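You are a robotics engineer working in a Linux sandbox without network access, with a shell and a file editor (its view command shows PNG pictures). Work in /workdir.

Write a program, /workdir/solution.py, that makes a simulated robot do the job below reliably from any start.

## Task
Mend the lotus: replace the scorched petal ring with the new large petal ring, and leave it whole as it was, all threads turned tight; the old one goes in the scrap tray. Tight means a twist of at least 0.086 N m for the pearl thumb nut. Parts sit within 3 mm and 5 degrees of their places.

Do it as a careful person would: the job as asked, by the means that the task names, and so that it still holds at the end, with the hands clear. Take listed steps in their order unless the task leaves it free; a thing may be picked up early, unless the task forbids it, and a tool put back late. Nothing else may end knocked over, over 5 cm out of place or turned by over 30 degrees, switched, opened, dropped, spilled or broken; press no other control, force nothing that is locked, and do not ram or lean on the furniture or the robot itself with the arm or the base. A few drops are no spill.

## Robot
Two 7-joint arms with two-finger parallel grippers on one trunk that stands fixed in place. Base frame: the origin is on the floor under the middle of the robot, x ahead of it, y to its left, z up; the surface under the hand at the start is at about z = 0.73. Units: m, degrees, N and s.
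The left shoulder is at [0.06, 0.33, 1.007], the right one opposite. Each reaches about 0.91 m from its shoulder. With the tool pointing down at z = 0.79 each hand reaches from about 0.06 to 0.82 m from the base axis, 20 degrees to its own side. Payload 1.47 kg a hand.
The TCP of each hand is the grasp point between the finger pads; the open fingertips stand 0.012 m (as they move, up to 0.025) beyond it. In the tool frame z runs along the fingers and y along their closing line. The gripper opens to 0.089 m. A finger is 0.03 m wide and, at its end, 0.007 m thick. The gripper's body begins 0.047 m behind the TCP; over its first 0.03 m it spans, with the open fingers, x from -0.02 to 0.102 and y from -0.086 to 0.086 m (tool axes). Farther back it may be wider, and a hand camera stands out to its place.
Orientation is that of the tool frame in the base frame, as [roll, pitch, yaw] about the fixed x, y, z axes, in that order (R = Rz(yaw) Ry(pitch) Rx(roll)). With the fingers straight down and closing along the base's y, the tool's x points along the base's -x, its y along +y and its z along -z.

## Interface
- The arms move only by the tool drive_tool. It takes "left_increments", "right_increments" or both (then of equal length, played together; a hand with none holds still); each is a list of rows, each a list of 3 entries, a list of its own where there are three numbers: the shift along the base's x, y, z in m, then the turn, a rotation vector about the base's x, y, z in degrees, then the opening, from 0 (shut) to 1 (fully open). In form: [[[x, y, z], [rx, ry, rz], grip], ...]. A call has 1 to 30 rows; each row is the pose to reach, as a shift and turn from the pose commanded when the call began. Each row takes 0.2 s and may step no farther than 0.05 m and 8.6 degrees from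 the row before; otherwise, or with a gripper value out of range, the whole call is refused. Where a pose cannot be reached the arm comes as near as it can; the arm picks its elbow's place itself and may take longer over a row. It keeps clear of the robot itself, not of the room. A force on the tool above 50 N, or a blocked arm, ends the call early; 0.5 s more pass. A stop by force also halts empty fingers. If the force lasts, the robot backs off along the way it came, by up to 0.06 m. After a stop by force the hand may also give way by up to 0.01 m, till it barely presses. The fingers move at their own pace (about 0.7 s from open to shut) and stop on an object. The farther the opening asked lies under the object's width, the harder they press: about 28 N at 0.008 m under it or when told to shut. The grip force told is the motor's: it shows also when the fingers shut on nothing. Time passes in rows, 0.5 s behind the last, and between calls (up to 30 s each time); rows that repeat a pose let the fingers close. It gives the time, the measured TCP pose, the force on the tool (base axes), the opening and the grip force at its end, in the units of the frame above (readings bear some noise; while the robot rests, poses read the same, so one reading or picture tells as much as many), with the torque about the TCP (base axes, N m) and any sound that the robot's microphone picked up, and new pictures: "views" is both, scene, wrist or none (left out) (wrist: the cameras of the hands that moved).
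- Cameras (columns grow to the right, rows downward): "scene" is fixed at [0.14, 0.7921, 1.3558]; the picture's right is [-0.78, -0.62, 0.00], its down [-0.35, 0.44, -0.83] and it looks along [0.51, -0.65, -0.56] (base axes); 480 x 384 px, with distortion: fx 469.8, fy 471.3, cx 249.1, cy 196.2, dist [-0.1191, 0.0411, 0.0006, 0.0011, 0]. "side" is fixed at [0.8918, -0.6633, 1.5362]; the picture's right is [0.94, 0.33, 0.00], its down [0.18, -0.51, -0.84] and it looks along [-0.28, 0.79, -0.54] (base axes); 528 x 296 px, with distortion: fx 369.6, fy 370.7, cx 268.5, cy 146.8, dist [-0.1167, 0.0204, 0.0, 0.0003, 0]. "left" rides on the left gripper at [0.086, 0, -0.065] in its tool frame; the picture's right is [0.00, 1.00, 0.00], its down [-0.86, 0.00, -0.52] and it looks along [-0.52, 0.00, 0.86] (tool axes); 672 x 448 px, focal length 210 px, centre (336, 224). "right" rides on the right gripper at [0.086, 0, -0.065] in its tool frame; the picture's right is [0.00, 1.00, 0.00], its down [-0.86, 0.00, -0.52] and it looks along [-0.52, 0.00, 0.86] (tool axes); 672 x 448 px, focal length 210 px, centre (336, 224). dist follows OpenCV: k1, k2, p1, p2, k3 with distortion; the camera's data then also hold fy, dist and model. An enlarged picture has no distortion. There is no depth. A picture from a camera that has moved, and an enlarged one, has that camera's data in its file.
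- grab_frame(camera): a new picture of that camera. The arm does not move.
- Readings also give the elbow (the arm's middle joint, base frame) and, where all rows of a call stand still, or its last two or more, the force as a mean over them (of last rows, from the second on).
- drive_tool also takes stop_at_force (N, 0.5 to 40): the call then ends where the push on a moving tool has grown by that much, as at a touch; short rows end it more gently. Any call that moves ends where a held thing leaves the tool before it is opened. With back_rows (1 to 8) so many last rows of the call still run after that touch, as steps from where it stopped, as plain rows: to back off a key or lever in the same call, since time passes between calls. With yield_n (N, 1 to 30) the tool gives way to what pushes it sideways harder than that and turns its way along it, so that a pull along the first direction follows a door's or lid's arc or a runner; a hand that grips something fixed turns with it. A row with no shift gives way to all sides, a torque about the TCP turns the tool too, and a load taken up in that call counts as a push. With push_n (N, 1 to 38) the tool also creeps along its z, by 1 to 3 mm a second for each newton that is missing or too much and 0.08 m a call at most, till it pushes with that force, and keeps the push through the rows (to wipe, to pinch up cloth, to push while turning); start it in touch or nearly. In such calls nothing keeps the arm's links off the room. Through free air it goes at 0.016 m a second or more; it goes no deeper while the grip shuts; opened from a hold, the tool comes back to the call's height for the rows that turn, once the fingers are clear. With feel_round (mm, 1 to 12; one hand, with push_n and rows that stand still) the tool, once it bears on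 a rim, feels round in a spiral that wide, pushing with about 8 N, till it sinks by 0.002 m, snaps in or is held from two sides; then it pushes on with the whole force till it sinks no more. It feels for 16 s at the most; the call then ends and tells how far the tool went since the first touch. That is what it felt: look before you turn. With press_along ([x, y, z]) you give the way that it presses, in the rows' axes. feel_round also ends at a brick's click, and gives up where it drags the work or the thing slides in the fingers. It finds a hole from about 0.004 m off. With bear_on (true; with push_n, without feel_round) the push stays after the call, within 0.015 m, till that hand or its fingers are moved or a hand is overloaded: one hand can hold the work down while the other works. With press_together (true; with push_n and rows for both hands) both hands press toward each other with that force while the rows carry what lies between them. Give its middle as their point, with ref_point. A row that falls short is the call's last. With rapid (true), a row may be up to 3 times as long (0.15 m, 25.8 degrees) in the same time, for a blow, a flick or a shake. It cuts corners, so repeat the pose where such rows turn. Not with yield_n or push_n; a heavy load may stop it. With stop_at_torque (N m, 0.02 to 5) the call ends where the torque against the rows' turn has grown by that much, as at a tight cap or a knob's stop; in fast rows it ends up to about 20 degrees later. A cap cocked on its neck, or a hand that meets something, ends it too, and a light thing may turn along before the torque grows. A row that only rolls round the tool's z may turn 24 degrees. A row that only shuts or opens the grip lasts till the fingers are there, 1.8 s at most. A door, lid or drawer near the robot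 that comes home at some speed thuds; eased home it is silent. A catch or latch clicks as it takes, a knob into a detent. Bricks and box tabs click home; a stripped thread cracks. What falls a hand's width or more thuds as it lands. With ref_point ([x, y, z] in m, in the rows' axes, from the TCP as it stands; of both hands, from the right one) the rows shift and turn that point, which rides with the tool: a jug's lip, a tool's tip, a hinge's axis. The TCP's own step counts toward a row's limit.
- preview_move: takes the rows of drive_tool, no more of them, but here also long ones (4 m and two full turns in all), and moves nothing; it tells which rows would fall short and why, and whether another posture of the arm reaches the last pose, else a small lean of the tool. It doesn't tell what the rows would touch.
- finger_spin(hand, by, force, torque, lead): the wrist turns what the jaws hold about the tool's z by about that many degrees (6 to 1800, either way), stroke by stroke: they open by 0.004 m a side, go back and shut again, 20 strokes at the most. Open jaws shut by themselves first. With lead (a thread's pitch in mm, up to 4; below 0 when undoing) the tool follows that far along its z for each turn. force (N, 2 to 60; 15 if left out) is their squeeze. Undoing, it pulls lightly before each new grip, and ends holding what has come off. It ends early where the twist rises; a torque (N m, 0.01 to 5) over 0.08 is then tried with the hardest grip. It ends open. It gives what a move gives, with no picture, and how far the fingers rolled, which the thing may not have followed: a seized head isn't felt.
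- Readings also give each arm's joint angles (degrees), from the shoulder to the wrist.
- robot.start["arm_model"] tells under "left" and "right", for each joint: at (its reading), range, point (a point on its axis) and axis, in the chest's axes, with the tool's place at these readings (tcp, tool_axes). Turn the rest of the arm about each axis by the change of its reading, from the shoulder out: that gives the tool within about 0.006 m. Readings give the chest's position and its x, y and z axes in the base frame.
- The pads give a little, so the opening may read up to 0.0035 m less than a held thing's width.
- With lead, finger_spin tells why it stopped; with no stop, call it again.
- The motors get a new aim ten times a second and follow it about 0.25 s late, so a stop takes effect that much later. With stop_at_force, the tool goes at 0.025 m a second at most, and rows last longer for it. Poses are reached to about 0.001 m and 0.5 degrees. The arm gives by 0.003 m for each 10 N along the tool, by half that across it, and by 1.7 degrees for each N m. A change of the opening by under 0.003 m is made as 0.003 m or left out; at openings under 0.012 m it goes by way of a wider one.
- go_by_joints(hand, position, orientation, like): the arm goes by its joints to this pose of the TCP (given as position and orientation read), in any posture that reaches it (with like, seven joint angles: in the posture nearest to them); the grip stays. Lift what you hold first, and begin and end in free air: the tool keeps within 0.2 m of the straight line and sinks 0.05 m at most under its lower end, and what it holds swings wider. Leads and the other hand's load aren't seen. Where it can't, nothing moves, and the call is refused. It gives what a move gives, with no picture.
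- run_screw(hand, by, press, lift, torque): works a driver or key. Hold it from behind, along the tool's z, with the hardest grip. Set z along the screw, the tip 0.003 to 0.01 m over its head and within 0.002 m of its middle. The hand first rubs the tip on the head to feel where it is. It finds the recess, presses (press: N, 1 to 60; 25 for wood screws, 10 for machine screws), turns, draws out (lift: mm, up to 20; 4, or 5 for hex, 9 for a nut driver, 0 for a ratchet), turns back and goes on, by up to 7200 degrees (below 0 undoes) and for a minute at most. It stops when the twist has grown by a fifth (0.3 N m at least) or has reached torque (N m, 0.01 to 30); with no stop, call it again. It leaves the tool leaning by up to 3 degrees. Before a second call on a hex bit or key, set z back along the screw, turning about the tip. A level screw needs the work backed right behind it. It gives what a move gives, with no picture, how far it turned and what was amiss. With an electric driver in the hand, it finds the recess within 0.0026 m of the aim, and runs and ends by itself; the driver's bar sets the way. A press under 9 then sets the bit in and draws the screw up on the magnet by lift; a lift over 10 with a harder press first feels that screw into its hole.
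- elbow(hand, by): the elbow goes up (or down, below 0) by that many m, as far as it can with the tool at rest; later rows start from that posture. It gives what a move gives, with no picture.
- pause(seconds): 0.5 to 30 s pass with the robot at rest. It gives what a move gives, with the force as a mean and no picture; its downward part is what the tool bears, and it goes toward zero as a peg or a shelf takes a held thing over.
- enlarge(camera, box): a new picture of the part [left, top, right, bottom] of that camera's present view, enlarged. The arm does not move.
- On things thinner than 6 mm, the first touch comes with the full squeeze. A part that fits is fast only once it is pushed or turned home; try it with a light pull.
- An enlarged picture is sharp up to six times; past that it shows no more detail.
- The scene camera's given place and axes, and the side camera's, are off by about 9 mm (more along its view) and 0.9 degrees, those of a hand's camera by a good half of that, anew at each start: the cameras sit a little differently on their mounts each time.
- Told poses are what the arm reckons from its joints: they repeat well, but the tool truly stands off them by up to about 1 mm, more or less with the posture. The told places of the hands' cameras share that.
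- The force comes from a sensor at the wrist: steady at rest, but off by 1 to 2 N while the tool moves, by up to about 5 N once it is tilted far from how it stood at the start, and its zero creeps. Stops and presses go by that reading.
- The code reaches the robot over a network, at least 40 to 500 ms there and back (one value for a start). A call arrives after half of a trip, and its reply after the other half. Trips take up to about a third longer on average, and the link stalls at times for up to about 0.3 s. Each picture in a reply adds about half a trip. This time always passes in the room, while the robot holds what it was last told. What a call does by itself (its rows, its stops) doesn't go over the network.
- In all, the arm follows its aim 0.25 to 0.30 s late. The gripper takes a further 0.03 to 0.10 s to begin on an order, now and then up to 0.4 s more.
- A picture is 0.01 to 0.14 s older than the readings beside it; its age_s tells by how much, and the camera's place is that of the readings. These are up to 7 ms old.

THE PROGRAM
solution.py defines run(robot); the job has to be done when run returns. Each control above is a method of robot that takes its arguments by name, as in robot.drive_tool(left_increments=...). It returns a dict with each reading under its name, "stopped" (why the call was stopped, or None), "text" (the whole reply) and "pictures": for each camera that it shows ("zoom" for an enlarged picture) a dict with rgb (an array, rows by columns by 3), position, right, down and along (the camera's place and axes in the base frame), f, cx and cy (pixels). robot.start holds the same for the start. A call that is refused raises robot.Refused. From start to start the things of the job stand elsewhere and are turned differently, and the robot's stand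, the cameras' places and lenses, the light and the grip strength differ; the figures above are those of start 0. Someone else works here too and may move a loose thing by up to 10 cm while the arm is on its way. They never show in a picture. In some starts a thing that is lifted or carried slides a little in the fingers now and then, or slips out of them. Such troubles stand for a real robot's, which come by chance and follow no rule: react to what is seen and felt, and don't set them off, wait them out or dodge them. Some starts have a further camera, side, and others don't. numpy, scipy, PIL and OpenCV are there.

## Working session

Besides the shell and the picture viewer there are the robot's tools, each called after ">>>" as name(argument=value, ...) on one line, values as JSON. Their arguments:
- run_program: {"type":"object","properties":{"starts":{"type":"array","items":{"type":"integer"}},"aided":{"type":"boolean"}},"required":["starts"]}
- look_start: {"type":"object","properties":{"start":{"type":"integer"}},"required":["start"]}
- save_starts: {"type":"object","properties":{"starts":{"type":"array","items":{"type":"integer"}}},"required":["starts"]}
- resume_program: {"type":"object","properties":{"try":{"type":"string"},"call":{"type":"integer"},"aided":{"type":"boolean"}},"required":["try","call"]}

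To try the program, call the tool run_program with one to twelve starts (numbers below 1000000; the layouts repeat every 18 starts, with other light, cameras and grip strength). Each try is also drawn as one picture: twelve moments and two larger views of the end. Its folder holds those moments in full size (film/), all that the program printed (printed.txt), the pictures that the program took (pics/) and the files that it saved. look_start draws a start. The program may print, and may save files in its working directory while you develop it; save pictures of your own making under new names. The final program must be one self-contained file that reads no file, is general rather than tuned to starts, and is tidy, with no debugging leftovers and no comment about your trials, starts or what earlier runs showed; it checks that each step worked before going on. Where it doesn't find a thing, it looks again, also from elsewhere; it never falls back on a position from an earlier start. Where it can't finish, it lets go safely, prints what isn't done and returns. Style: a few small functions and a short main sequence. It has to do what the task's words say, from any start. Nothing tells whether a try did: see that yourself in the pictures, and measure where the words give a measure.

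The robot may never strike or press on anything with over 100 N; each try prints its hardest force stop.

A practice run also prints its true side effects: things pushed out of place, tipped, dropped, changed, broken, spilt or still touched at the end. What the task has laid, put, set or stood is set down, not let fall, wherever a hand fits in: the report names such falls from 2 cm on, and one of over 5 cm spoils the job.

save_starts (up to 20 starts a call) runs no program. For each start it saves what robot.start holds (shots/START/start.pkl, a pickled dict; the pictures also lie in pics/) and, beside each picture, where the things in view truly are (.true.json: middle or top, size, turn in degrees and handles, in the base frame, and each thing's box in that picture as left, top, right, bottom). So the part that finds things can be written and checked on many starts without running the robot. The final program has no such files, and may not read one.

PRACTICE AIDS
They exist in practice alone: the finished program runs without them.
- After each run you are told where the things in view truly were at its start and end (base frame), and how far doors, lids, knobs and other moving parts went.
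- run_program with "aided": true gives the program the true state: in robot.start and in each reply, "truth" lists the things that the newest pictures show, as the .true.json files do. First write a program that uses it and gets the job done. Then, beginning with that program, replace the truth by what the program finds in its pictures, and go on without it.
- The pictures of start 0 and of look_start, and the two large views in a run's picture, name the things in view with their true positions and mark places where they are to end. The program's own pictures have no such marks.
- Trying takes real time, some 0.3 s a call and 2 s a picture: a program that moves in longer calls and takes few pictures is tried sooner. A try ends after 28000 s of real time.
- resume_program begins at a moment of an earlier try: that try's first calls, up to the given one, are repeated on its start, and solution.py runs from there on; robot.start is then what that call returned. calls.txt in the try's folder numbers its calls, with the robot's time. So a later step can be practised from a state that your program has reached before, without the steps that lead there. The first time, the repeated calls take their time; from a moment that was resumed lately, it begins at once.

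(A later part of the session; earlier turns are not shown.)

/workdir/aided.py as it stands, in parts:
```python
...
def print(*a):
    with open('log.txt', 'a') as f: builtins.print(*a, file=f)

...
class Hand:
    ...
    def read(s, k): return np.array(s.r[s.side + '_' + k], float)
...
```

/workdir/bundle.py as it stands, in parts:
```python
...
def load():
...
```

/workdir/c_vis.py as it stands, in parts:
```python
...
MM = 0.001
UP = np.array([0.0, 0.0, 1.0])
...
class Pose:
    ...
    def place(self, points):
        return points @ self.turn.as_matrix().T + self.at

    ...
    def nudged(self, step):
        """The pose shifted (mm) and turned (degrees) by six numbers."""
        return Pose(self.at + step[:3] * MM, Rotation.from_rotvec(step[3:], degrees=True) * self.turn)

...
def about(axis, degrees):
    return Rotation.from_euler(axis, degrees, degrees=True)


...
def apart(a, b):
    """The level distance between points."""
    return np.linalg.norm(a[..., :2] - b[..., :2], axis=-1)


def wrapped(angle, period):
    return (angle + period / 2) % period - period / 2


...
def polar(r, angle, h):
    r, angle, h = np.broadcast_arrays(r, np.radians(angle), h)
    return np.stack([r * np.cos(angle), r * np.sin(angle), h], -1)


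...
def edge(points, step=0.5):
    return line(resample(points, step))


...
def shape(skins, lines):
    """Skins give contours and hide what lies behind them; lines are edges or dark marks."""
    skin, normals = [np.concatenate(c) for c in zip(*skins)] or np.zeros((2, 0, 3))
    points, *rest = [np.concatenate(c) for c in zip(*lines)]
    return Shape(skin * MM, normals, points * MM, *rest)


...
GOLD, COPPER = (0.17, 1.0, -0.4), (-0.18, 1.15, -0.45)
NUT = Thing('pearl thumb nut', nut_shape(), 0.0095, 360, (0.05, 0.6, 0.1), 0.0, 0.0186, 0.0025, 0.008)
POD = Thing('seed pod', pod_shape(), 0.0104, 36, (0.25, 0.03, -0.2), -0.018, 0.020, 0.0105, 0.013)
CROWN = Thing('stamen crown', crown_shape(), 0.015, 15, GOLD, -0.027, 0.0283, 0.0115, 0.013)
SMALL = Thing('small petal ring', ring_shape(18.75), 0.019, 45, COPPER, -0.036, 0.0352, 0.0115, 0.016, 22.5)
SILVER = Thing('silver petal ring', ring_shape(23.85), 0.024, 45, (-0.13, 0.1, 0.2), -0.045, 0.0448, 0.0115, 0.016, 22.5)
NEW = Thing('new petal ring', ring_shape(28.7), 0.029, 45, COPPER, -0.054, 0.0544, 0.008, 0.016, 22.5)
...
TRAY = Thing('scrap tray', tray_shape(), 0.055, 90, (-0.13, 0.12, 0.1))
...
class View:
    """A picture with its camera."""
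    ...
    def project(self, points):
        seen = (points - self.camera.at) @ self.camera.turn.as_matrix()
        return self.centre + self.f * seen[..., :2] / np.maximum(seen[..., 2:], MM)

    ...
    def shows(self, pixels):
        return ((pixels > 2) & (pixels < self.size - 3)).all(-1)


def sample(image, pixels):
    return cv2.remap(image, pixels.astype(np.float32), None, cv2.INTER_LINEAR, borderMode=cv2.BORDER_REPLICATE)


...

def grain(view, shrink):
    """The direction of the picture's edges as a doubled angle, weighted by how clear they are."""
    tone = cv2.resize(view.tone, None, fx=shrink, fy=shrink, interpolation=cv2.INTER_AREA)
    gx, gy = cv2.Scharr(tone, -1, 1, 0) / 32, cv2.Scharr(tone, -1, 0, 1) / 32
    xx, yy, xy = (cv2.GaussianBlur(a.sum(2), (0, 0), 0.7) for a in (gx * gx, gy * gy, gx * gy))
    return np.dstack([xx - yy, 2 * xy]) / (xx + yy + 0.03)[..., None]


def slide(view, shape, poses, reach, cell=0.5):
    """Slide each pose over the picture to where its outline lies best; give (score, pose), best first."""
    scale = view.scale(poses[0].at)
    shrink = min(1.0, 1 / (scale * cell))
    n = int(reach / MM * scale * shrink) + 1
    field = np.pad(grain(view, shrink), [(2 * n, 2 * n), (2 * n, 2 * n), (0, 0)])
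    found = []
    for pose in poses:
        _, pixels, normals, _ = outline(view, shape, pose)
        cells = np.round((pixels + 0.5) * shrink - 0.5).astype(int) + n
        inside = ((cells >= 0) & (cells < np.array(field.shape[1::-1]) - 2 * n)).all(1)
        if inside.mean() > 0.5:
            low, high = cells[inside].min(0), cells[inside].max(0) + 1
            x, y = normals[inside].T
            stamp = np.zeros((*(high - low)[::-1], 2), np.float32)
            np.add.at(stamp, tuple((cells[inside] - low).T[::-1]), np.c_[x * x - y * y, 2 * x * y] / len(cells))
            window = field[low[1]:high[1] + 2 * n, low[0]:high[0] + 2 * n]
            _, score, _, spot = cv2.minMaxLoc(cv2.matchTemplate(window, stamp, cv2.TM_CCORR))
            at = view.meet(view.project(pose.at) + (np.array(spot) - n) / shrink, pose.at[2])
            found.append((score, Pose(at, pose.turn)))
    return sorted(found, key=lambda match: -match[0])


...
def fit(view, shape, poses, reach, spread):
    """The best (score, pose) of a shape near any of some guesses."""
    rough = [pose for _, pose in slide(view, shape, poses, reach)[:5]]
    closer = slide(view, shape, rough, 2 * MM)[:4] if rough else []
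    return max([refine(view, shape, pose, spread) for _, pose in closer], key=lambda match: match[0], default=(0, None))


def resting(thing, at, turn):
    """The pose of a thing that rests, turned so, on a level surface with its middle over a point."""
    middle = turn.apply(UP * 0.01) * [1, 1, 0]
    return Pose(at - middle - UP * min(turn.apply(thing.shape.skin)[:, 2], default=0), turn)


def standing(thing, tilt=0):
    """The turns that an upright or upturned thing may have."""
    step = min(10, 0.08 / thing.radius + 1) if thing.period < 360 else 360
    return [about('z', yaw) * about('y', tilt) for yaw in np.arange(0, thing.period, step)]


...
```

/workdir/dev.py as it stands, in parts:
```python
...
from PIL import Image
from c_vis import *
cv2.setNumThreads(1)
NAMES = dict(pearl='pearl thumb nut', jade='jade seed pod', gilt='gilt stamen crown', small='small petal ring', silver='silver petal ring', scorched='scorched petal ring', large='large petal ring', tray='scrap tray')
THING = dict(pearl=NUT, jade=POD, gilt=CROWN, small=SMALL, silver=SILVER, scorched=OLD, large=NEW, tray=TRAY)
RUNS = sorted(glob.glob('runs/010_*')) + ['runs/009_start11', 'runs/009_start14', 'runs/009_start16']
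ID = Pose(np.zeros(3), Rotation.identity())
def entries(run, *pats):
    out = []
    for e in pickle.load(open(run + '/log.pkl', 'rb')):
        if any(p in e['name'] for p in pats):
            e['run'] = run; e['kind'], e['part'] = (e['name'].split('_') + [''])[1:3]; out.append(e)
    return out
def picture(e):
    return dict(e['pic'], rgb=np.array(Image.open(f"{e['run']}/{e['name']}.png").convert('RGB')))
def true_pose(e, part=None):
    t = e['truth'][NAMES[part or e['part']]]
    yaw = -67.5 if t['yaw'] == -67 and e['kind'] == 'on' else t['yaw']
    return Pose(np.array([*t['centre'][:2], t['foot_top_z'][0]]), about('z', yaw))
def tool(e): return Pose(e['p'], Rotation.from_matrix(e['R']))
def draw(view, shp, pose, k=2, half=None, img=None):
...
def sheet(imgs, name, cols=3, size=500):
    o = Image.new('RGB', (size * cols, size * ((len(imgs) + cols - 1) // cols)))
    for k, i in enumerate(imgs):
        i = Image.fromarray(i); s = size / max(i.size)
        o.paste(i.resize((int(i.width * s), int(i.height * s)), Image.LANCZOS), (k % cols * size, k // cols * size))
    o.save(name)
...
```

```bash
cd /workdir && cat > k1.py <<'E'
from dev import *
from multiprocessing import Pool
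C={k:ID.nudged(v) for k,v in pickle.load(open('C.pkl','rb')).items()}
ORDER=['pearl','jade','gilt','small','silver','scorched']
def job(e):
    v=View(picture(e),C[e['run'],'high']); th=THING[e['part']]; p0=true_pose(e); t=time.time(); false=None
    if e['kind'] in('on','seat'):
        sc,p=fit(v,th.shape,[Pose(p0.at+[.001,-.001,0],r) for r in standing(th)],0.004,[2,2,1,1.5,1.5,5])
        k=ORDER.index(e['part'].replace('large','scorched'))
        if k:
            o=THING[ORDER[k-1]]; false=max(fit(v,o.shape,[Pose(p0.at+UP*(o.seat-th.seat+dz),r) for r in standing(o)],0.004,[2,2,1,1.5,1.5,5])[0] for dz in (0,.004))
    elif e['kind']=='hover':
        sc,p=fit(v,th.shape,[Pose(p0.at+[.001,-.001,dz*MM],about('z',a)*p0.turn) for dz in(-5,-2.5,0,2.5) for a in(-3,0,3)],0.005,[3,3,4,5,5,5])
    else:
        sc,p=fit(v,th.shape,[Pose(p0.at+[.003,-.002,0],r) for r in standing(th)],0.012,[3,3,1.5,2,2,5])
        if e['kind']=='put':
            false=max(fit(v,o.shape,[resting(o,p0.at,r) for r in standing(o)],0.012,[3,3,1.5,2,2,5])[0] for o in (NUT,POD,CROWN,SMALL,SILVER,NEW) if o.shape is not th.shape)
    return e['kind'],e['part'],sc,false,np.r_[(p.at-p0.at)*1000,p.tilt,wrapped(p.yaw-p0.yaw,th.period) if th is not NUT else 0],time.time()-t,e['run']+'/'+e['name']
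E=[e for run in RUNS for e in entries(run,'put_','on_','near_','hover_','seat_') if e['truth'][NAMES[e['part']]]['tilt']<4 and NAMES[e['part']] in e['seen'] and 'start11' not in run]
with Pool(2) as pl: R=pl.map(job,E)
pickle.dump(R,open('k1.pkl','wb'))
for kind in('on','seat','put','near','hover'):
    for part in NAMES:
        r=[x for x in R if x[:2]==(kind,part)]
        if r:
            er=np.array([x[4] for x in r]); s=sorted(x[2] for x in r); f=[x[3] for x in r if x[3] is not None]
            print(kind,part,len(r),'sc',np.round([s[0],s[1],np.median(s)],2),'false',round(max(f),2) if f else '','med',np.round(np.median(er,0),1),'max',np.round(abs(er).max(0),1),round(np.mean([x[5] for x in r]),1))
E
export OMP_NUM_THREADS=1 OPENBLAS_NUM_THREADS=1; time python k1.py
```

```text
on pearl 14 sc [0.63 0.64 0.68] false  med [-1.1  0.  -0.2  0.7  0. ] max [1.7 0.8 1.2 1.3 0. ] 0.1
on jade 14 sc [0.68 0.74 0.77] false 0.65 med [-0.4 -0.1  0.2  0.4  0.1] max [1.3 0.5 1.  0.6 0.5] 0.6
on gilt 14 sc [0.55 0.57 0.6 ] false 0.38 med [-0.6  0.   0.1  0.2  0.1] max [1.2 0.8 1.  0.4 0.3] 1.5
on small 14 sc [0.6  0.6  0.63] false 0.36 med [-0.4 -0.1 -0.   0.3  0. ] max [1.3 0.7 1.1 0.5 0.2] 1.8
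on silver 14 sc [0.65 0.66 0.69] false 0.29 med [-0.6  0.1 -0.3  0.2  0. ] max [1.  0.5 0.9 0.4 0.2] 1.8
on scorched 14 sc [0.34 0.35 0.44] false 0.27 med [-0.4 -0.  -0.3  0.4 -0. ] max [1.6 0.9 1.1 0.8 0.2] 2.6
seat pearl 11 sc [0.65 0.68 0.69] false  med [-0.3 -0.2 -0.3  0.4  0. ] max [1.6 2.1 0.9 0.8 0. ] 0.1
seat jade 11 sc [0.68 0.74 0.77] false 0.57 med [-0.1 -0.   0.2  0.4 -0. ] max [0.9 0.8 1.  0.6 0.5] 0.6
seat gilt 12 sc [0.54 0.57 0.59] false 0.37 med [-0.4 -0.2  0.1  0.2  0.1] max [1.7 0.6 0.9 0.4 0.5] 1.3
seat small 13 sc [0.6  0.6  0.62] false 0.35 med [-0.2 -0.2  0.1  0.3  0.1] max [1.2 1.1 1.  0.5 0.6] 1.6
seat silver 14 sc [0.65 0.68 0.69] false 0.3 med [-0.2 -0.2 -0.2  0.2  0.1] max [1.  0.8 0.8 0.3 0.5] 2.1
seat large 14 sc [0.62 0.67 0.69] false 0.34 med [-0.7 -0.4  0.9  0.2 -0.1] max [1.2 1.3 1.7 0.4 0.4] 2.6
put pearl 13 sc [0.67 0.7  0.73] false 0.26 med [-0.6 -0.  -0.1  0.2  0. ] max [2.  1.2 1.  0.5 0. ] 4.0
put jade 14 sc [0.7  0.77 0.8 ] false 0.28 med [-0.2 -0.  -0.1  0.3  0.2] max [1.4 0.9 1.2 0.5 0.5] 3.8
put gilt 14 sc [0.63 0.63 0.66] false 0.36 med [-0.4 -0.1  0.   0.2 -0.1] max [1.5 0.7 1.  0.4 0.5] 4.1
put small 14 sc [0.6  0.6  0.64] false 0.38 med [-0.3  0.   0.2  0.1 -0.1] max [1.3 0.6 1.1 0.3 0.5] 3.8
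put silver 14 sc [0.64 0.66 0.7 ] false 0.36 med [-0.1  0.   0.1  0.2  0. ] max [1.6 0.6 0.8 0.3 0.3] 3.3
put scorched 14 sc [0.35 0.36 0.4 ] false 0.3 med [-0.4 -0.1  0.3  0.3 -0.1] max [0.9 1.1 0.8 0.7 0.6] 3.5
near pearl 11 sc [0.7  0.7  0.72] false  med [-0.7 -0.  -0.3  0.2  0. ] max [2.  0.8 1.1 0.4 0. ] 0.1
near jade 12 sc [0.72 0.79 0.8 ] false  med [-0.4  0.  -0.   0.3  0.2] max [0.9 0.5 1.  0.5 0.5] 0.4
near gilt 13 sc [0.63 0.63 0.66] false  med [-0.4  0.1  0.1  0.2 -0.1] max [1.6 0.6 1.  0.4 0.6] 0.5
near small 15 sc [0.09 0.57 0.64] false  med [-0.5  0.1  0.2  0.1 -0.1] max [19.   4.5  1.2  0.3  7.9] 0.6
near silver 14 sc [0.66 0.68 0.71] false  med [-0.3  0.2  0.   0.2  0.1] max [1.3 0.9 0.9 0.3 0.3] 0.8
near large 16 sc [0.43 0.5  0.67] false  med [-0.5 -0.3  0.8  0.1  0.1] max [2.2 4.1 1.9 0.2 0.5] 1.0
hover pearl 11 sc [0.71 0.71 0.74] false  med [-0.5  0.2 -0.2  0.6  0. ] max [1.3 0.6 0.8 0.9 0. ] 0.5
hover jade 11 sc [0.67 0.67 0.72] false  med [-0.4  0.   0.4  0.3 -0.2] max [1.1 0.9 1.3 1.1 0.3] 0.5
hover gilt 12 sc [0.65 0.66 0.67] false  med [-0.2  0.1 -0.2  0.3  0. ] max [1.1 0.8 1.6 0.6 0.5] 0.8
hover small 13 sc [0.58 0.61 0.63] false  med [-0.  -0.   0.5  0.5  0.2] max [1.1 0.9 1.8 0.9 0.5] 0.6
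hover silver 14 sc [0.6  0.61 0.63] false  med [-0.2  0.2  0.7  0.5  0.1] max [1.  1.1 1.2 0.8 0.5] 0.8
hover large 14 sc [0.59 0.61 0.64] false  med [-0.4 -0.3  0.9  0.4 -0.3] max [1.1 0.8 2.5 1.4 0.6] 1.0
real	5m29.860s
user	10m29.615s
sys	0m2.620s
```

```bash
cd /workdir && cat > c_map.py <<'E'


# ---------------------------------------------------------------- the table, by its colours

CELL = 0.002
UNSEEN, TAKEN, MAT, BARE = range(4)


def colours(rgb):
    """Greenness, warmth and lightness; a shadow changes the first two only a little."""
    red, green, blue = np.log(rgb.astype(np.float32) + 6).transpose(2, 0, 1)
    return np.dstack([green - (red + blue) / 2, red - blue, (red + green + blue) / 3])


def blurred(image, size):
    return cv2.GaussianBlur(image.astype(np.float32), (0, 0), size / CELL)


def distance_to(mask):
    return cv2.distanceTransform((~mask).astype(np.uint8), cv2.DIST_L2, 5) * CELL


class Table:
    """A map of what the camera has seen on the table."""

    def __init__(self, height):
        self.height = height
        self.cells = np.mgrid[0.1:1.0:CELL, -0.3:0.7:CELL, 0:1].reshape(3, 450, 500).transpose(1, 2, 0)
        self.kind = np.full(self.cells.shape[:2], UNSEEN)
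        self.colour = np.zeros(3)

    def from_above(self, view, horizon, height):
        """A view's colours and kinds of ground at a height over each cell; the hand fills the rows past horizon."""
        pixels = view.project(self.cells + UP * (self.height + height))
        seen = view.shows(pixels) & (pixels[..., 1] < horizon)
        colour = sample(colours(cv2.GaussianBlur(view.rgb, (0, 0), 1.2)), pixels)
        greenest = np.percentile(colour[seen][:, 0], 85)
        self.colour = np.median(colour[seen & (abs(colour[..., 0] - greenest) < 0.04)], 0)
        green, warm, light = (colour - self.colour).transpose(2, 0, 1)
        bare = (green > -0.065) & (green < 0.12) & (abs(warm) < 0.35)
        mat = (green < -0.1) & (warm < 0.05 + 1.2 * (green + 0.1)) & (abs(light + 0.2) < 0.7)
        ground = cv2.morphologyEx((bare | mat).astype(np.uint8), cv2.MORPH_CLOSE, np.ones((4, 4))) > 0
        return colour - self.colour, np.select([~seen, ~ground, cv2.medianBlur(np.uint8(bare), 5) > 0], [UNSEEN, TAKEN, BARE], MAT)

    def update(self, view, horizon):
        _, kind = self.from_above(view, horizon, 0)
        self.kind = np.where(kind == UNSEEN, self.kind, kind)

    def occupy(self, at, radius):
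        self.kind[apart(self.cells, at) < radius] = TAKEN

    def likely(self, view, horizon, colour, radius, height, near=None):
        """Places that show a patch of some colour and size, the likeliest first."""
        shown, kind = self.from_above(view, horizon, height)
        like = np.exp(-np.sum(((blurred(shown, 0.003) - colour) / [0.25, 0.6, 1.2]) ** 2, 2)) * (kind == TAKEN)
        score = blurred(like, 0.55 * radius) - blurred(np.maximum(like, 0.5 * (kind == TAKEN)), 1.6 * radius)
        if near is not None:
            score *= np.exp(-apart(self.cells, near) / 0.3)
        places = []
        while len(places) < 5 and score.max() > 0.05:
            places.append(self.cells[np.unravel_index(score.argmax(), score.shape)] + UP * self.height)
            score[apart(self.cells, places[-1]) < radius + 0.012] = 0
        return places

    def room(self, ignored=None):
        """For each cell, the distance to the next low thing and to the next large one, which may be tall."""
        taken = self.kind == TAKEN
        if ignored is not None:
            taken &= apart(self.cells, ignored[0]) > ignored[1]
        large = taken & (distance_to(distance_to(~taken & (self.kind != UNSEEN)) > 0.08) < 0.085)
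        return distance_to(taken), distance_to(large & (self.cells[..., 0] > 0.35))

    def under(self, values, points):
        index = np.clip((points[..., :2] - self.cells[0, 0, :2]) // CELL, 0, np.array(values.shape) - 1).astype(int)
        return values[index[..., 0], index[..., 1]]
E
cat c_vis.py c_map.py > core.py; sed -i 's/from c_vis import/from core import/' dev.py
cat > k2.py <<'E'
from dev import *
C={k:ID.nudged(v) for k,v in pickle.load(open('C.pkl','rb')).items()}
ims=[]; stats={}
def hz(v,e): return v.project(tool(e).place(np.array([.02,0,.026])))[1]
for run in RUNS:
    T=Table(.73); out=[]
    for e in entries(run,'survey_full','above_full','wide_','lost_'):
        v=View(picture(e),C[run,'high']); h=hz(v,e); T.update(v,h)
        todo=[('pearl',GOLD,.014,.12),('large',NEW.colour,NEW.radius,.01),('tray',TRAY.colour,TRAY.radius,.012)] if e['kind']=='survey' else [] if e['kind']=='above' else [(e['part'],THING[e['part']].colour,THING[e['part']].radius,.01)]
        for n,c,r,z in todo:
            t=np.array(e['truth'][NAMES[n]]['centre']); L=T.likely(v,h,c,r,z)
            d=[apart(p,t)*1000 for p in L]; k=int(np.argmin(d)) if d else -1
            out.append(f"{n[:3]}:{k}/{len(L)}:{d[k] if d else 0:.0f}")
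        if e['kind']=='above':
            low,tall=T.room(); im=np.array([[0,0,0],[230,60,60],[60,60,230],[60,160,60]],np.uint8)[T.kind]; im[tall==0]=255
            ims.append(np.ascontiguousarray(im[::-1,::-1]))
    print(run[-7:],*out)
sheet(ims,'v/a.png',5,360)
E
python k2.py
```

```text
_start0 pea:1/5:16 lar:0/5:7 tra:0/5:20 lar:0/5:2 sil:0/5:3 sma:0/2:1 gil:0/5:3 jad:0/2:3 pea:0/5:4Traceback (most recent call last):
  File "/workdir/k2.py", line 11, in <module>
    t=np.array(e['truth'][NAMES[n]]['centre']); L=T.likely(v,h,c,r,z)
               ~~~~~~~~~~^^^^^^^^^^
KeyError: 'scrap tray'
```

View /workdir/v/a.png

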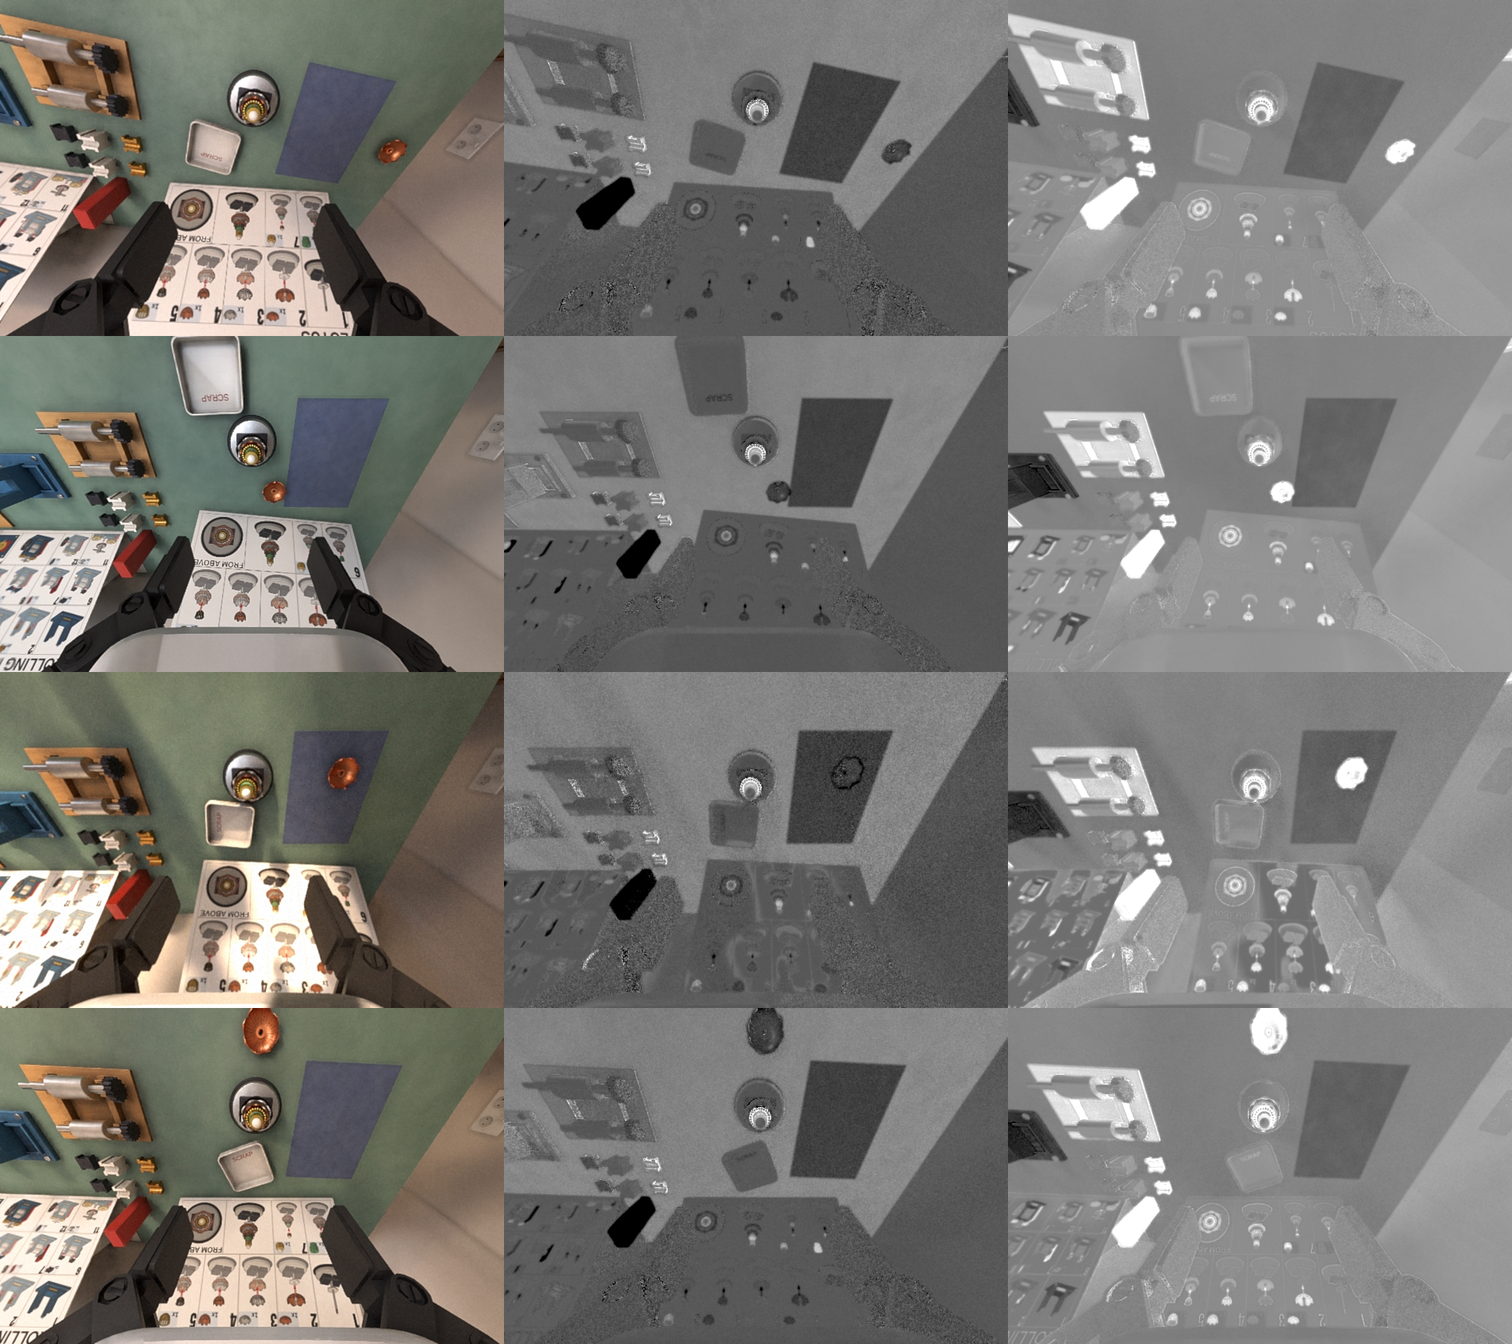

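```bash
cd /workdir && cat > k3.py <<'E'
from dev import *
ims=[]
for run in RUNS:
    e=entries(run,'view_tray')[0]; print(run[-7:],{k:{a:b for a,b in v.items() if a not in('name','box')} for k,v in e['truth'].items() if 'scrap' in k})
    ims.append(picture(e)['rgb'][:,112:560])
sheet(ims,'v/a.png',5,340)
E
python k3.py | cut -c1-330
```

```text
_start0 {'scrap dish': {'top': [0.71, 0.109, 0.734], 'size': [0.099, 0.099], 'yaw': -99.0}, 'scrap tray': {'centre': [0.71, 0.109, 0.742], 'size': [0.105, 0.105, 0.024], 'yaw': -99.0, 'tilt': 0, 'foot_top_z': [0.73, 0.754]}}
_start1 {'scrap dish': {'top': [0.665, -0.042, 0.734], 'size': [0.099, 0.099], 'yaw': -79.0}, 'scrap tray': {'centre': [0.665, -0.042, 0.742], 'size': [0.105, 0.105, 0.024], 'yaw': -79.0, 'tilt': 0, 'foot_top_z': [0.73, 0.754]}}
start10 {'scrap dish': {'top': [0.493, 0.01, 0.734], 'size': [0.099, 0.099], 'yaw': -87.0}, 'scrap tray': {'centre': [0.493, 0.01, 0.742], 'size': [0.105, 0.105, 0.024], 'yaw': -87.0, 'tilt': 0, 'foot_top_z': [0.73, 0.754]}}
start13 {'scrap dish': {'top': [0.656, -0.049, 0.734], 'size': [0.099, 0.099], 'yaw': -72.0}, 'scrap tray': {'centre': [0.656, -0.049, 0.742], 'size': [0.105, 0.105, 0.024], 'yaw': -72.0, 'tilt': 0, 'foot_top_z': [0.73, 0.754]}}
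start15 {'scrap dish': {'top': [0.549, -0.031, 0.734], 'size': [0.099, 0.099], 'yaw': -86.0}, 'scrap tray': {'centre': [0.549, -0.031, 0.742], 'size': [0.105, 0.105, 0.024], 'yaw': -86.0, 'tilt': 0, 'foot_top_z': [0.73, 0.754]}}
_start2 {'scrap dish': {'top': [0.577, -0.038, 0.734], 'size': [0.099, 0.099], 'yaw': -69.0}, 'scrap tray': {'centre': [0.577, -0.038, 0.742], 'size': [0.105, 0.105, 0.024], 'yaw': -69.0, 'tilt': 0, 'foot_top_z': [0.73, 0.754]}}
_start3 {'scrap dish': {'top': [0.767, 0.104, 0.734], 'size': [0.099, 0.099], 'yaw': 148.0}, 'scrap tray': {'centre': [0.767, 0.104, 0.742], 'size': [0.105, 0.105, 0.024], 'yaw': 148.0, 'tilt': 0, 'foot_top_z': [0.73, 0.754]}}
_start4 {'scrap dish': {'top': [0.699, 0.036, 0.734], 'size': [0.099, 0.099], 'yaw': 174.0}, 'scrap tray': {'centre': [0.699, 0.036, 0.742], 'size': [0.105, 0.105, 0.024], 'yaw': 174.0, 'tilt': 0, 'foot_top_z': [0.73, 0.754]}}
_start5 {'scrap dish': {'top': [0.694, -0.072, 0.734], 'size': [0.099, 0.099], 'yaw': -94.0}, 'scrap tray': {'centre': [0.694, -0.072, 0.742], 'size': [0.105, 0.105, 0.024], 'yaw': -94.0, 'tilt': 0, 'foot_top_z': [0.73, 0.754]}}
_start6 {'scrap dish': {'top': [0.696, 0.025, 0.734], 'size': [0.099, 0.099], 'yaw': -104.0}, 'scrap tray': {'centre': [0.696, 0.025, 0.742], 'size': [0.105, 0.105, 0.024], 'yaw': -104.0, 'tilt': 0, 'foot_top_z': [0.73, 0.754]}}
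_start8 {'scrap dish': {'top': [0.466, -0.036, 0.734], 'size': [0.099, 0.099], 'yaw': -95.0}, 'scrap tray': {'centre': [0.466, -0.036, 0.742], 'size': [0.105, 0.105, 0.024], 'yaw': -95.0, 'tilt': 0, 'foot_top_z': [0.73, 0.754]}}
_start9 {'scrap dish': {'top': [0.679, 0.116, 0.734], 'size': [0.099, 0.099], 'yaw': 113.0}, 'scrap tray': {'centre': [0.679, 0.116, 0.742], 'size': [0.105, 0.105, 0.024], 'yaw': 113.0, 'tilt': 0, 'foot_top_z': [0.73, 0.754]}}
start11 {'scrap dish': {'top': [0.542, 0.032, 0.734], 'size': [0.099, 0.099], 'yaw': -106.0}, 'scrap tray': {'centre': [0.542, 0.032, 0.742], 'size': [0.105, 0.105, 0.024], 'yaw': -106.0, 'tilt': 0, 'foot_top_z': [0.73, 0.754]}}
start14 {'scrap dish': {'top': [0.783, 0.216, 0.736], 'size': [0.099, 0.099], 'yaw': -5.0}, 'scrap tray': {'centre': [0.783, 0.216, 0.744], 'size': [0.105, 0.105, 0.024], 'yaw': -5.0, 'tilt': 0, 'foot_top_z': [0.732, 0.756]}}
start16 {'scrap dish': {'top': [0.667, -0.041, 0.734], 'size': [0.099, 0.099], 'yaw': -90.0}, 'scrap tray': {'centre': [0.667, -0.041, 0.742], 'size': [0.105, 0.105, 0.024], 'yaw': -90.0, 'tilt': 0, 'foot_top_z': [0.73, 0.754]}}
```

View /workdir/v/a.png

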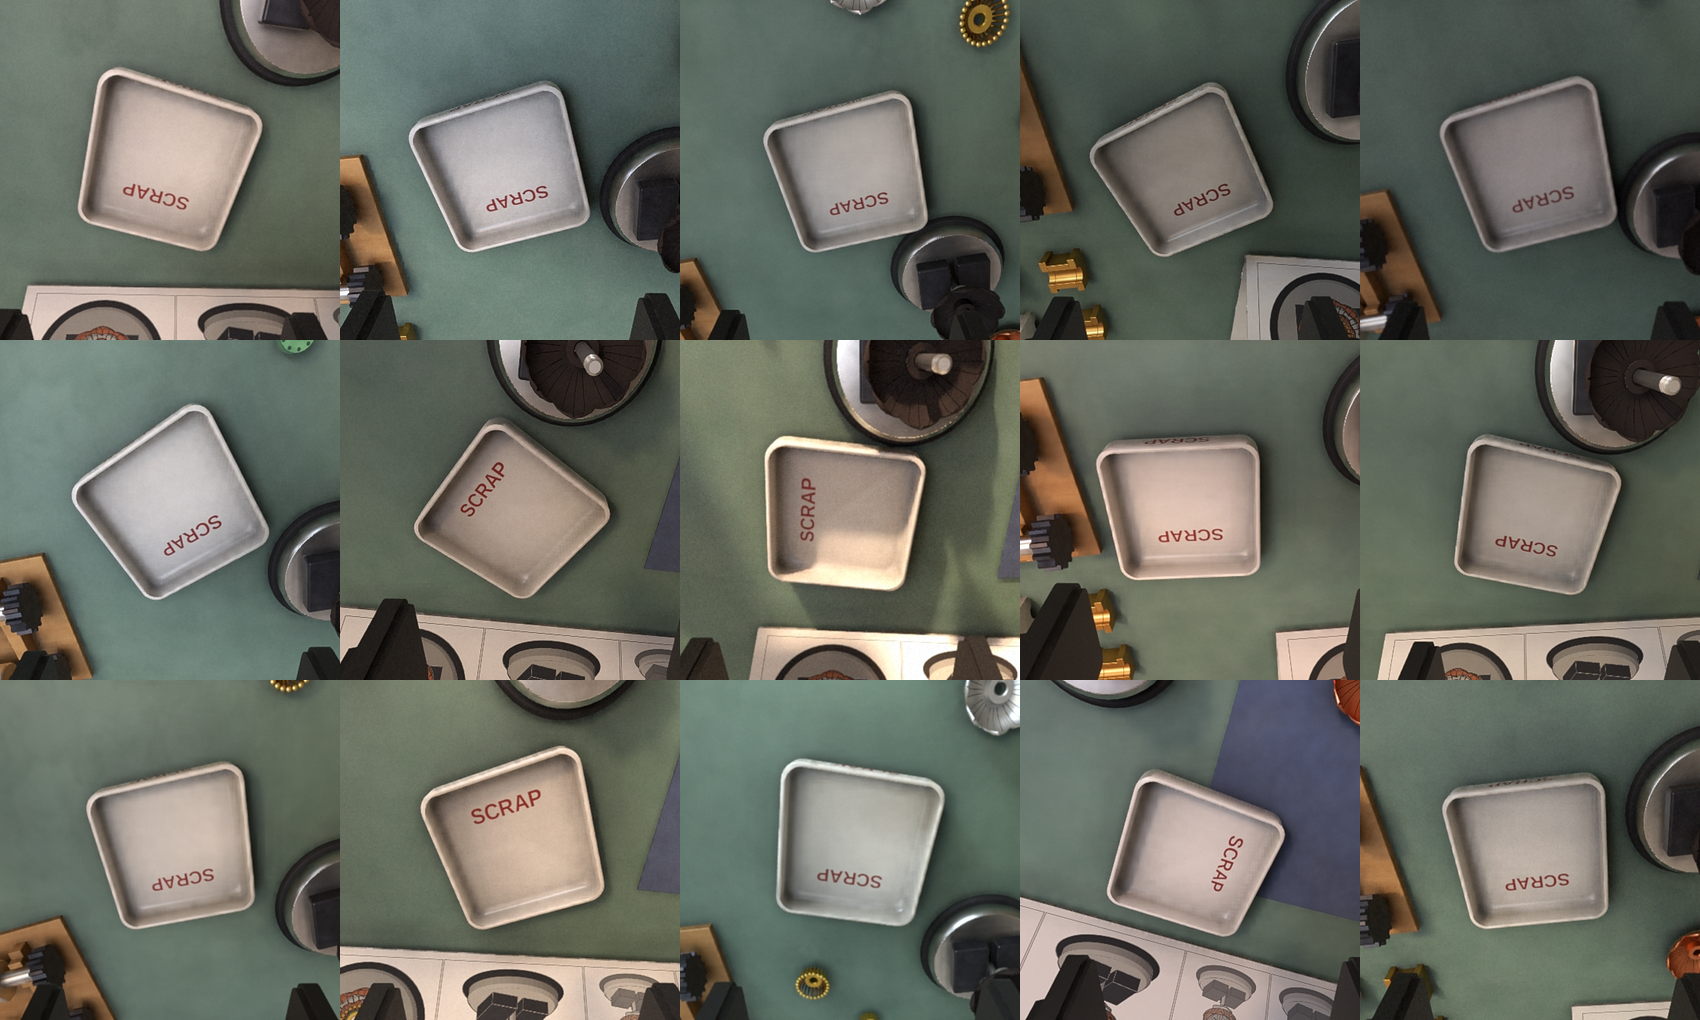

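```bash
cd /workdir && sed -i "s/t=np.array(e\['truth'\]\[NAMES\[n\]\]\['centre'\])/t=np.array(e['truth'][NAMES[n]]['centre'] if n!='tray' else e['truth']['scrap dish']['top'])/" k2.py && python k2.py; cat > k3.py <<'E'
from dev import *
C={k:ID.nudged(v) for k,v in pickle.load(open('C.pkl','rb')).items()}
ims=[]
for run in RUNS:
    e=entries(run,'view_tray')[0]; v=View(picture(e),C[run,'high']); p0=true_pose(e)
    f=slide(v,TRAY.shape,[resting(TRAY,p0.at+[.015,-.01,0],r) for r in standing(TRAY)],0.03,1.5)
    sc,p=fit(v,TRAY.shape,[resting(TRAY,p0.at+[.015,-.01,0],r) for r in standing(TRAY)],0.03,[3,3,1.5,2,2,5])
    print(round(f[0][0],2),round(sc,2),np.round((p.at-p0.at)*1000,1),round(wrapped(p.yaw-p0.yaw,90),1)); ims.append(draw(v,TRAY.shape,p,2,.08))
sheet(ims[:3],'v/b.png',3,500)
E
python k3.py
```

```text
_start0 pea:1/5:16 lar:0/5:7 tra:0/5:20 lar:0/5:2 sil:0/5:3 sma:0/2:1 gil:0/5:3 jad:0/2:3 pea:0/5:4
_start1 pea:3/5:527 lar:0/5:5 tra:1/5:8 pea:0/5:2 lar:0/4:4 sil:0/5:2 sma:0/5:2 sma:2/4:145
start10 pea:1/5:18 lar:0/5:2 tra:0/5:6 lar:0/4:2 lar:0/5:3 sil:0/5:4 sma:0/5:3 gil:0/5:4 jad:0/2:4 pea:0/5:4
start13 pea:1/5:16 lar:0/5:0 tra:0/5:4 lar:0/3:2 sil:0/5:1 sma:0/5:2 gil:0/5:3 jad:0/2:3 pea:0/5:5
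start15 pea:1/5:14 lar:1/5:525 tra:0/5:6 lar:0/5:1 sil:0/5:2 sma:0/2:2 gil:0/5:2 jad:0/1:3 pea:0/5:4
_start2 pea:0/5:20 lar:0/5:482 tra:0/5:6 lar:0/4:2 sil:0/5:3 sma:0/5:3 gil:0/5:3 jad:0/1:4 pea:1/5:4
_start3 pea:0/5:17 lar:0/5:4 tra:4/5:122 lar:0/5:1 sil:0/5:3 sma:0/5:2 gil:0/5:2 jad:0/2:4 pea:1/5:126
_start4 pea:0/5:158 lar:0/5:2 tra:0/5:9 lar:0/5:4 sil:4/5:11 sma:0/5:2 gil:0/3:4 gil:0/5:4
_start5 pea:0/5:20 lar:0/5:3 tra:0/5:11 lar:0/5:3 sil:0/5:2 sma:0/5:2 sma:0/5:1 gil:0/5:2 jad:0/2:2 pea:1/5:4
_start6 pea:3/5:17 lar:0/5:2 tra:0/5:22 lar:0/5:2 sil:0/5:0 sma:0/5:2 gil:0/4:2 jad:0/2:2 pea:2/5:6
_start8 pea:2/5:14 lar:0/5:1 tra:0/5:4 lar:0/3:2 lar:0/2:1 sil:0/5:3 sma:0/1:2 gil:0/1:3 jad:0/2:3 pea:0/5:7
_start9 pea:2/5:13 lar:0/5:6 tra:0/5:7 lar:0/5:3 sil:0/5:2 sma:0/2:1 gil:0/5:2 jad:0/2:2 pea:1/5:4
start11 pea:1/5:24 lar:1/5:540 tra:0/5:6 lar:0/5:4 sil:0/5:4 sma:0/5:3 gil:0/1:1 jad:0/1:4 pea:0/5:3
start14 pea:1/5:18 lar:0/5:1 tra:1/5:402 lar:0/5:1 sil:0/5:3 sma:0/5:2 gil:0/5:4 jad:0/2:1 jad:0/1:2
start16 pea:1/5:15 lar:0/5:528 tra:0/5:6 lar:0/4:2 sil:1/5:2 sma:0/5:2 gil:0/5:3 jad:0/2:3 pea:0/5:5
0.9 0.26 [-0.7  0.2 -0.9] -0.0
0.87 0.22 [-11.1   1.1   0.8] -1.0
0.87 0.17 [-9.3  2.8 -0.3] -0.5
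0.86 0.31 [-1.2  1.4 -1. ] 0.6
0.87 0.18 [ 1.8 -0.3 -1.4] -0.9
0.89 0.28 [-3.4  6.3 -0.6] -0.1
0.87 0.31 [-2.6 -0.9 -0.1] 0.3
0.87 0.26 [ 3.2  1.5 -2.4] -0.6
0.87 0.36 [-1.3 -0.6  2.1] -0.5
0.89 0.36 [-2.6 -0.1 -0.7] 0.6
0.9 0.11 [-5.3  4.2  0.4] 0.9
0.89 0.32 [-7.1 -0.5 -0.6] 0.2
0.87 0.32 [ 1.7  0.4 -0.5] 0.4
0.9 0.32 [-1.4  0.7  0. ] -0.1
0.87 0.33 [-2.5  0.5  1.8] -0.5
```

View /workdir/v/a.png

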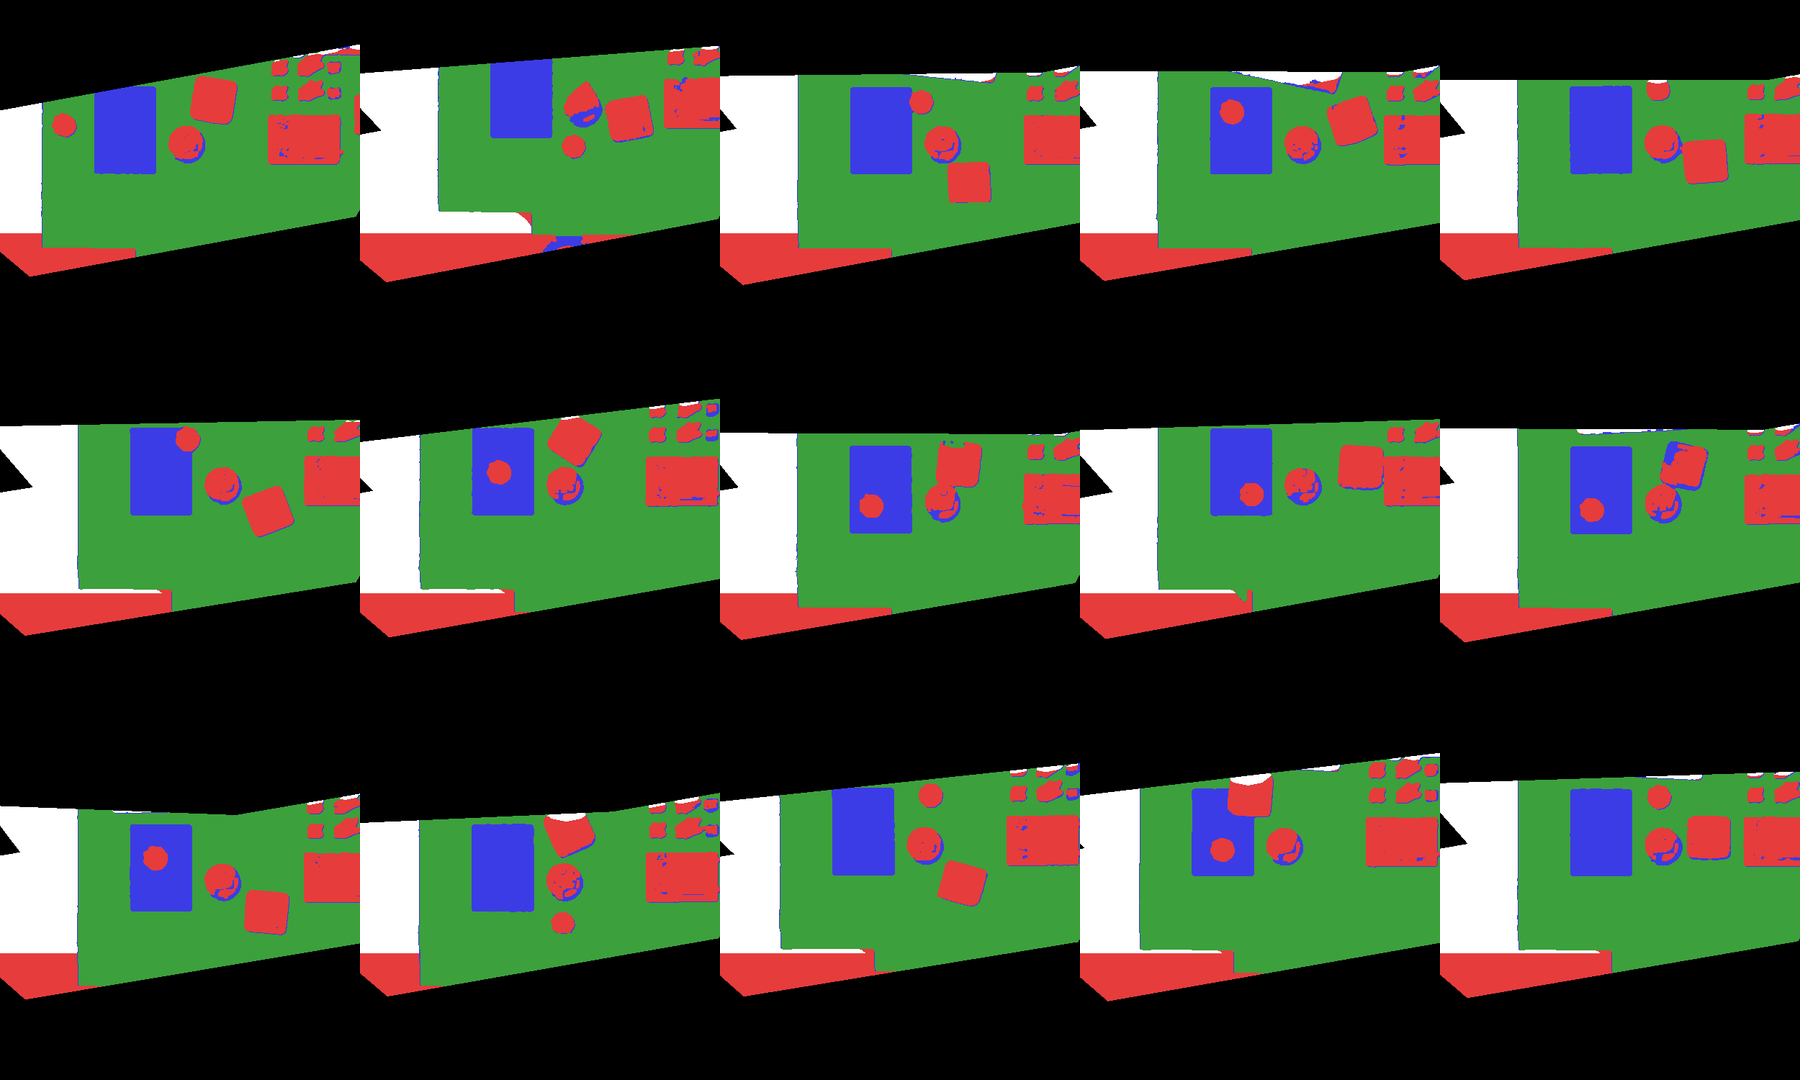

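View /workdir/v/b.png

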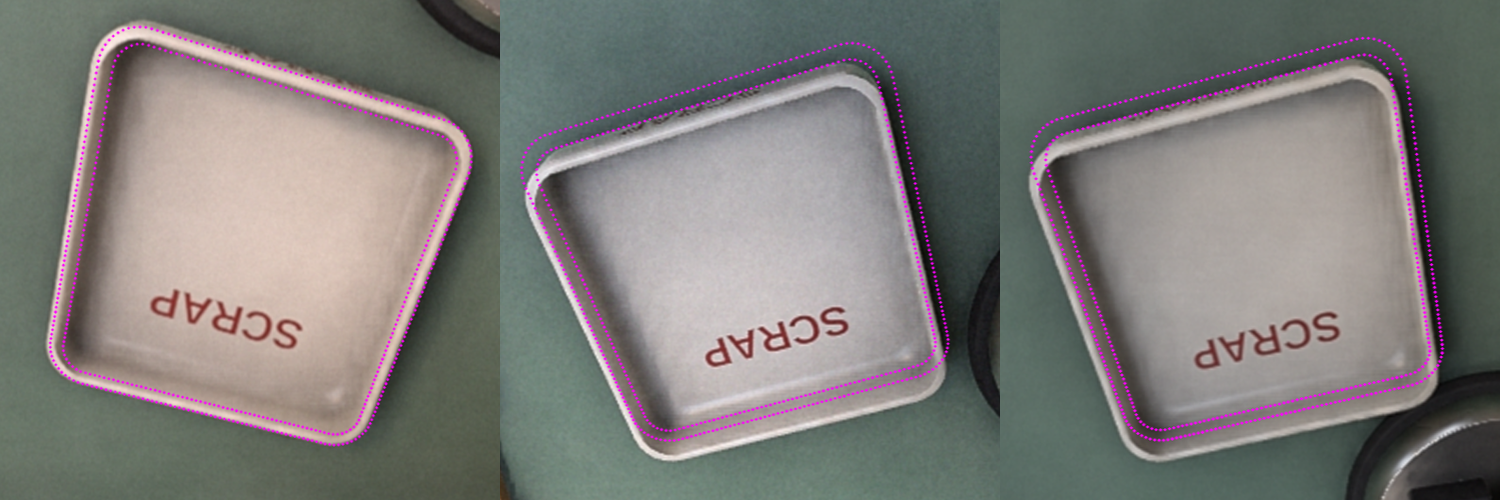

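```bash
cd /workdir && python - <<'E'
s=open('c_vis.py').read()
s=s.replace("def grain(view, shrink):","def grain(view, shrink, faint):").replace("(xx + yy + 0.03)[..., None]","(xx + yy + faint)[..., None]")
s=s.replace("def slide(view, shape, poses, reach, cell=0.5):","def slide(view, shape, poses, reach, cell=0.5, faint=0.03):").replace("grain(view, shrink), [","grain(view, shrink, faint), [")
open('c_vis.py','w').write(s)
E
cat c_vis.py c_map.py > core.py; cat > k3.py <<'E'
from dev import *
C={k:ID.nudged(v) for k,v in pickle.load(open('C.pkl','rb')).items()}
angles = np.arange(0.5, 362, 3)
def ts(rs,c=40.5,h=23.5):
    corners = polar(c * np.sqrt(2), angles // 90 * 90 + 45, 0)
    return shape([], [edge(corners + polar(r, angles, h), 1.5) for r in rs])
V=[]
for run in RUNS:
    e=entries(run,'view_tray')[0]; V.append((View(picture(e),C[run,'high']),true_pose(e)))
for rs,cell,faint in product([(12,),(11.5,),(12,8.5),(11.5,8.5)],(1.0,),(.3,1,3)):
    out=[];S=ts(rs);fa=[]
    for v,p0 in V:
        f=slide(v,S,[resting(TRAY,p0.at+[.015,-.01,0],r) for r in standing(TRAY)],0.03,cell,faint)
        sc,p=slide(v,S,[x[1] for x in f[:3]],0.003,cell,faint)[0]
        out.append([sc,*(p.at-p0.at)[:2]*1000])
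        fa.append(max([x[0] for d in([.07,0,0],[0,.08,0],[0,-.08,0]) for x in slide(v,S,[resting(TRAY,p0.at+d,r) for r in standing(TRAY)[::2]],0.03,cell,faint)[:1]]))
    out=np.array(out); print(rs,cell,faint,np.round(out[:,0].min(),2),np.round(max(fa),2),np.round(out[:,1:].mean(0),1),np.round(abs(out[:,1:]).max(0),1))
E
python k3.py
```

```text
(12,) 1.0 0.3 0.9 0.41 [-0.8 -0.3] [2.3 1.7]
(12,) 1.0 1 0.77 0.37 [-0.4 -0.2] [2.3 1.7]
(12,) 1.0 3 0.56 0.31 [-0.2  0. ] [2.2 1.7]
(11.5,) 1.0 0.3 0.9 0.41 [-0.3  0.5] [2.3 1.7]
(11.5,) 1.0 1 0.77 0.38 [0.6 0.8] [2.2 2.2]
(11.5,) 1.0 3 0.57 0.31 [0.6 0.5] [2.2 1.7]
(12, 8.5) 1.0 0.3 0.75 0.38 [-0.1  0.7] [3.3 2.3]
(12, 8.5) 1.0 1 0.54 0.33 [ 0.3 -0.1] [3.3 2.3]
(12, 8.5) 1.0 3 0.33 0.25 [ 0.1 -0.3] [3.3 1.7]
(11.5, 8.5) 1.0 0.3 0.7 0.39 [0.7 1.1] [3.3 3.5]
(11.5, 8.5) 1.0 1 0.52 0.34 [0.9 0.8] [3.3 2.3]
(11.5, 8.5) 1.0 3 0.33 0.26 [0.7 0.9] [3.3 2.3]
```

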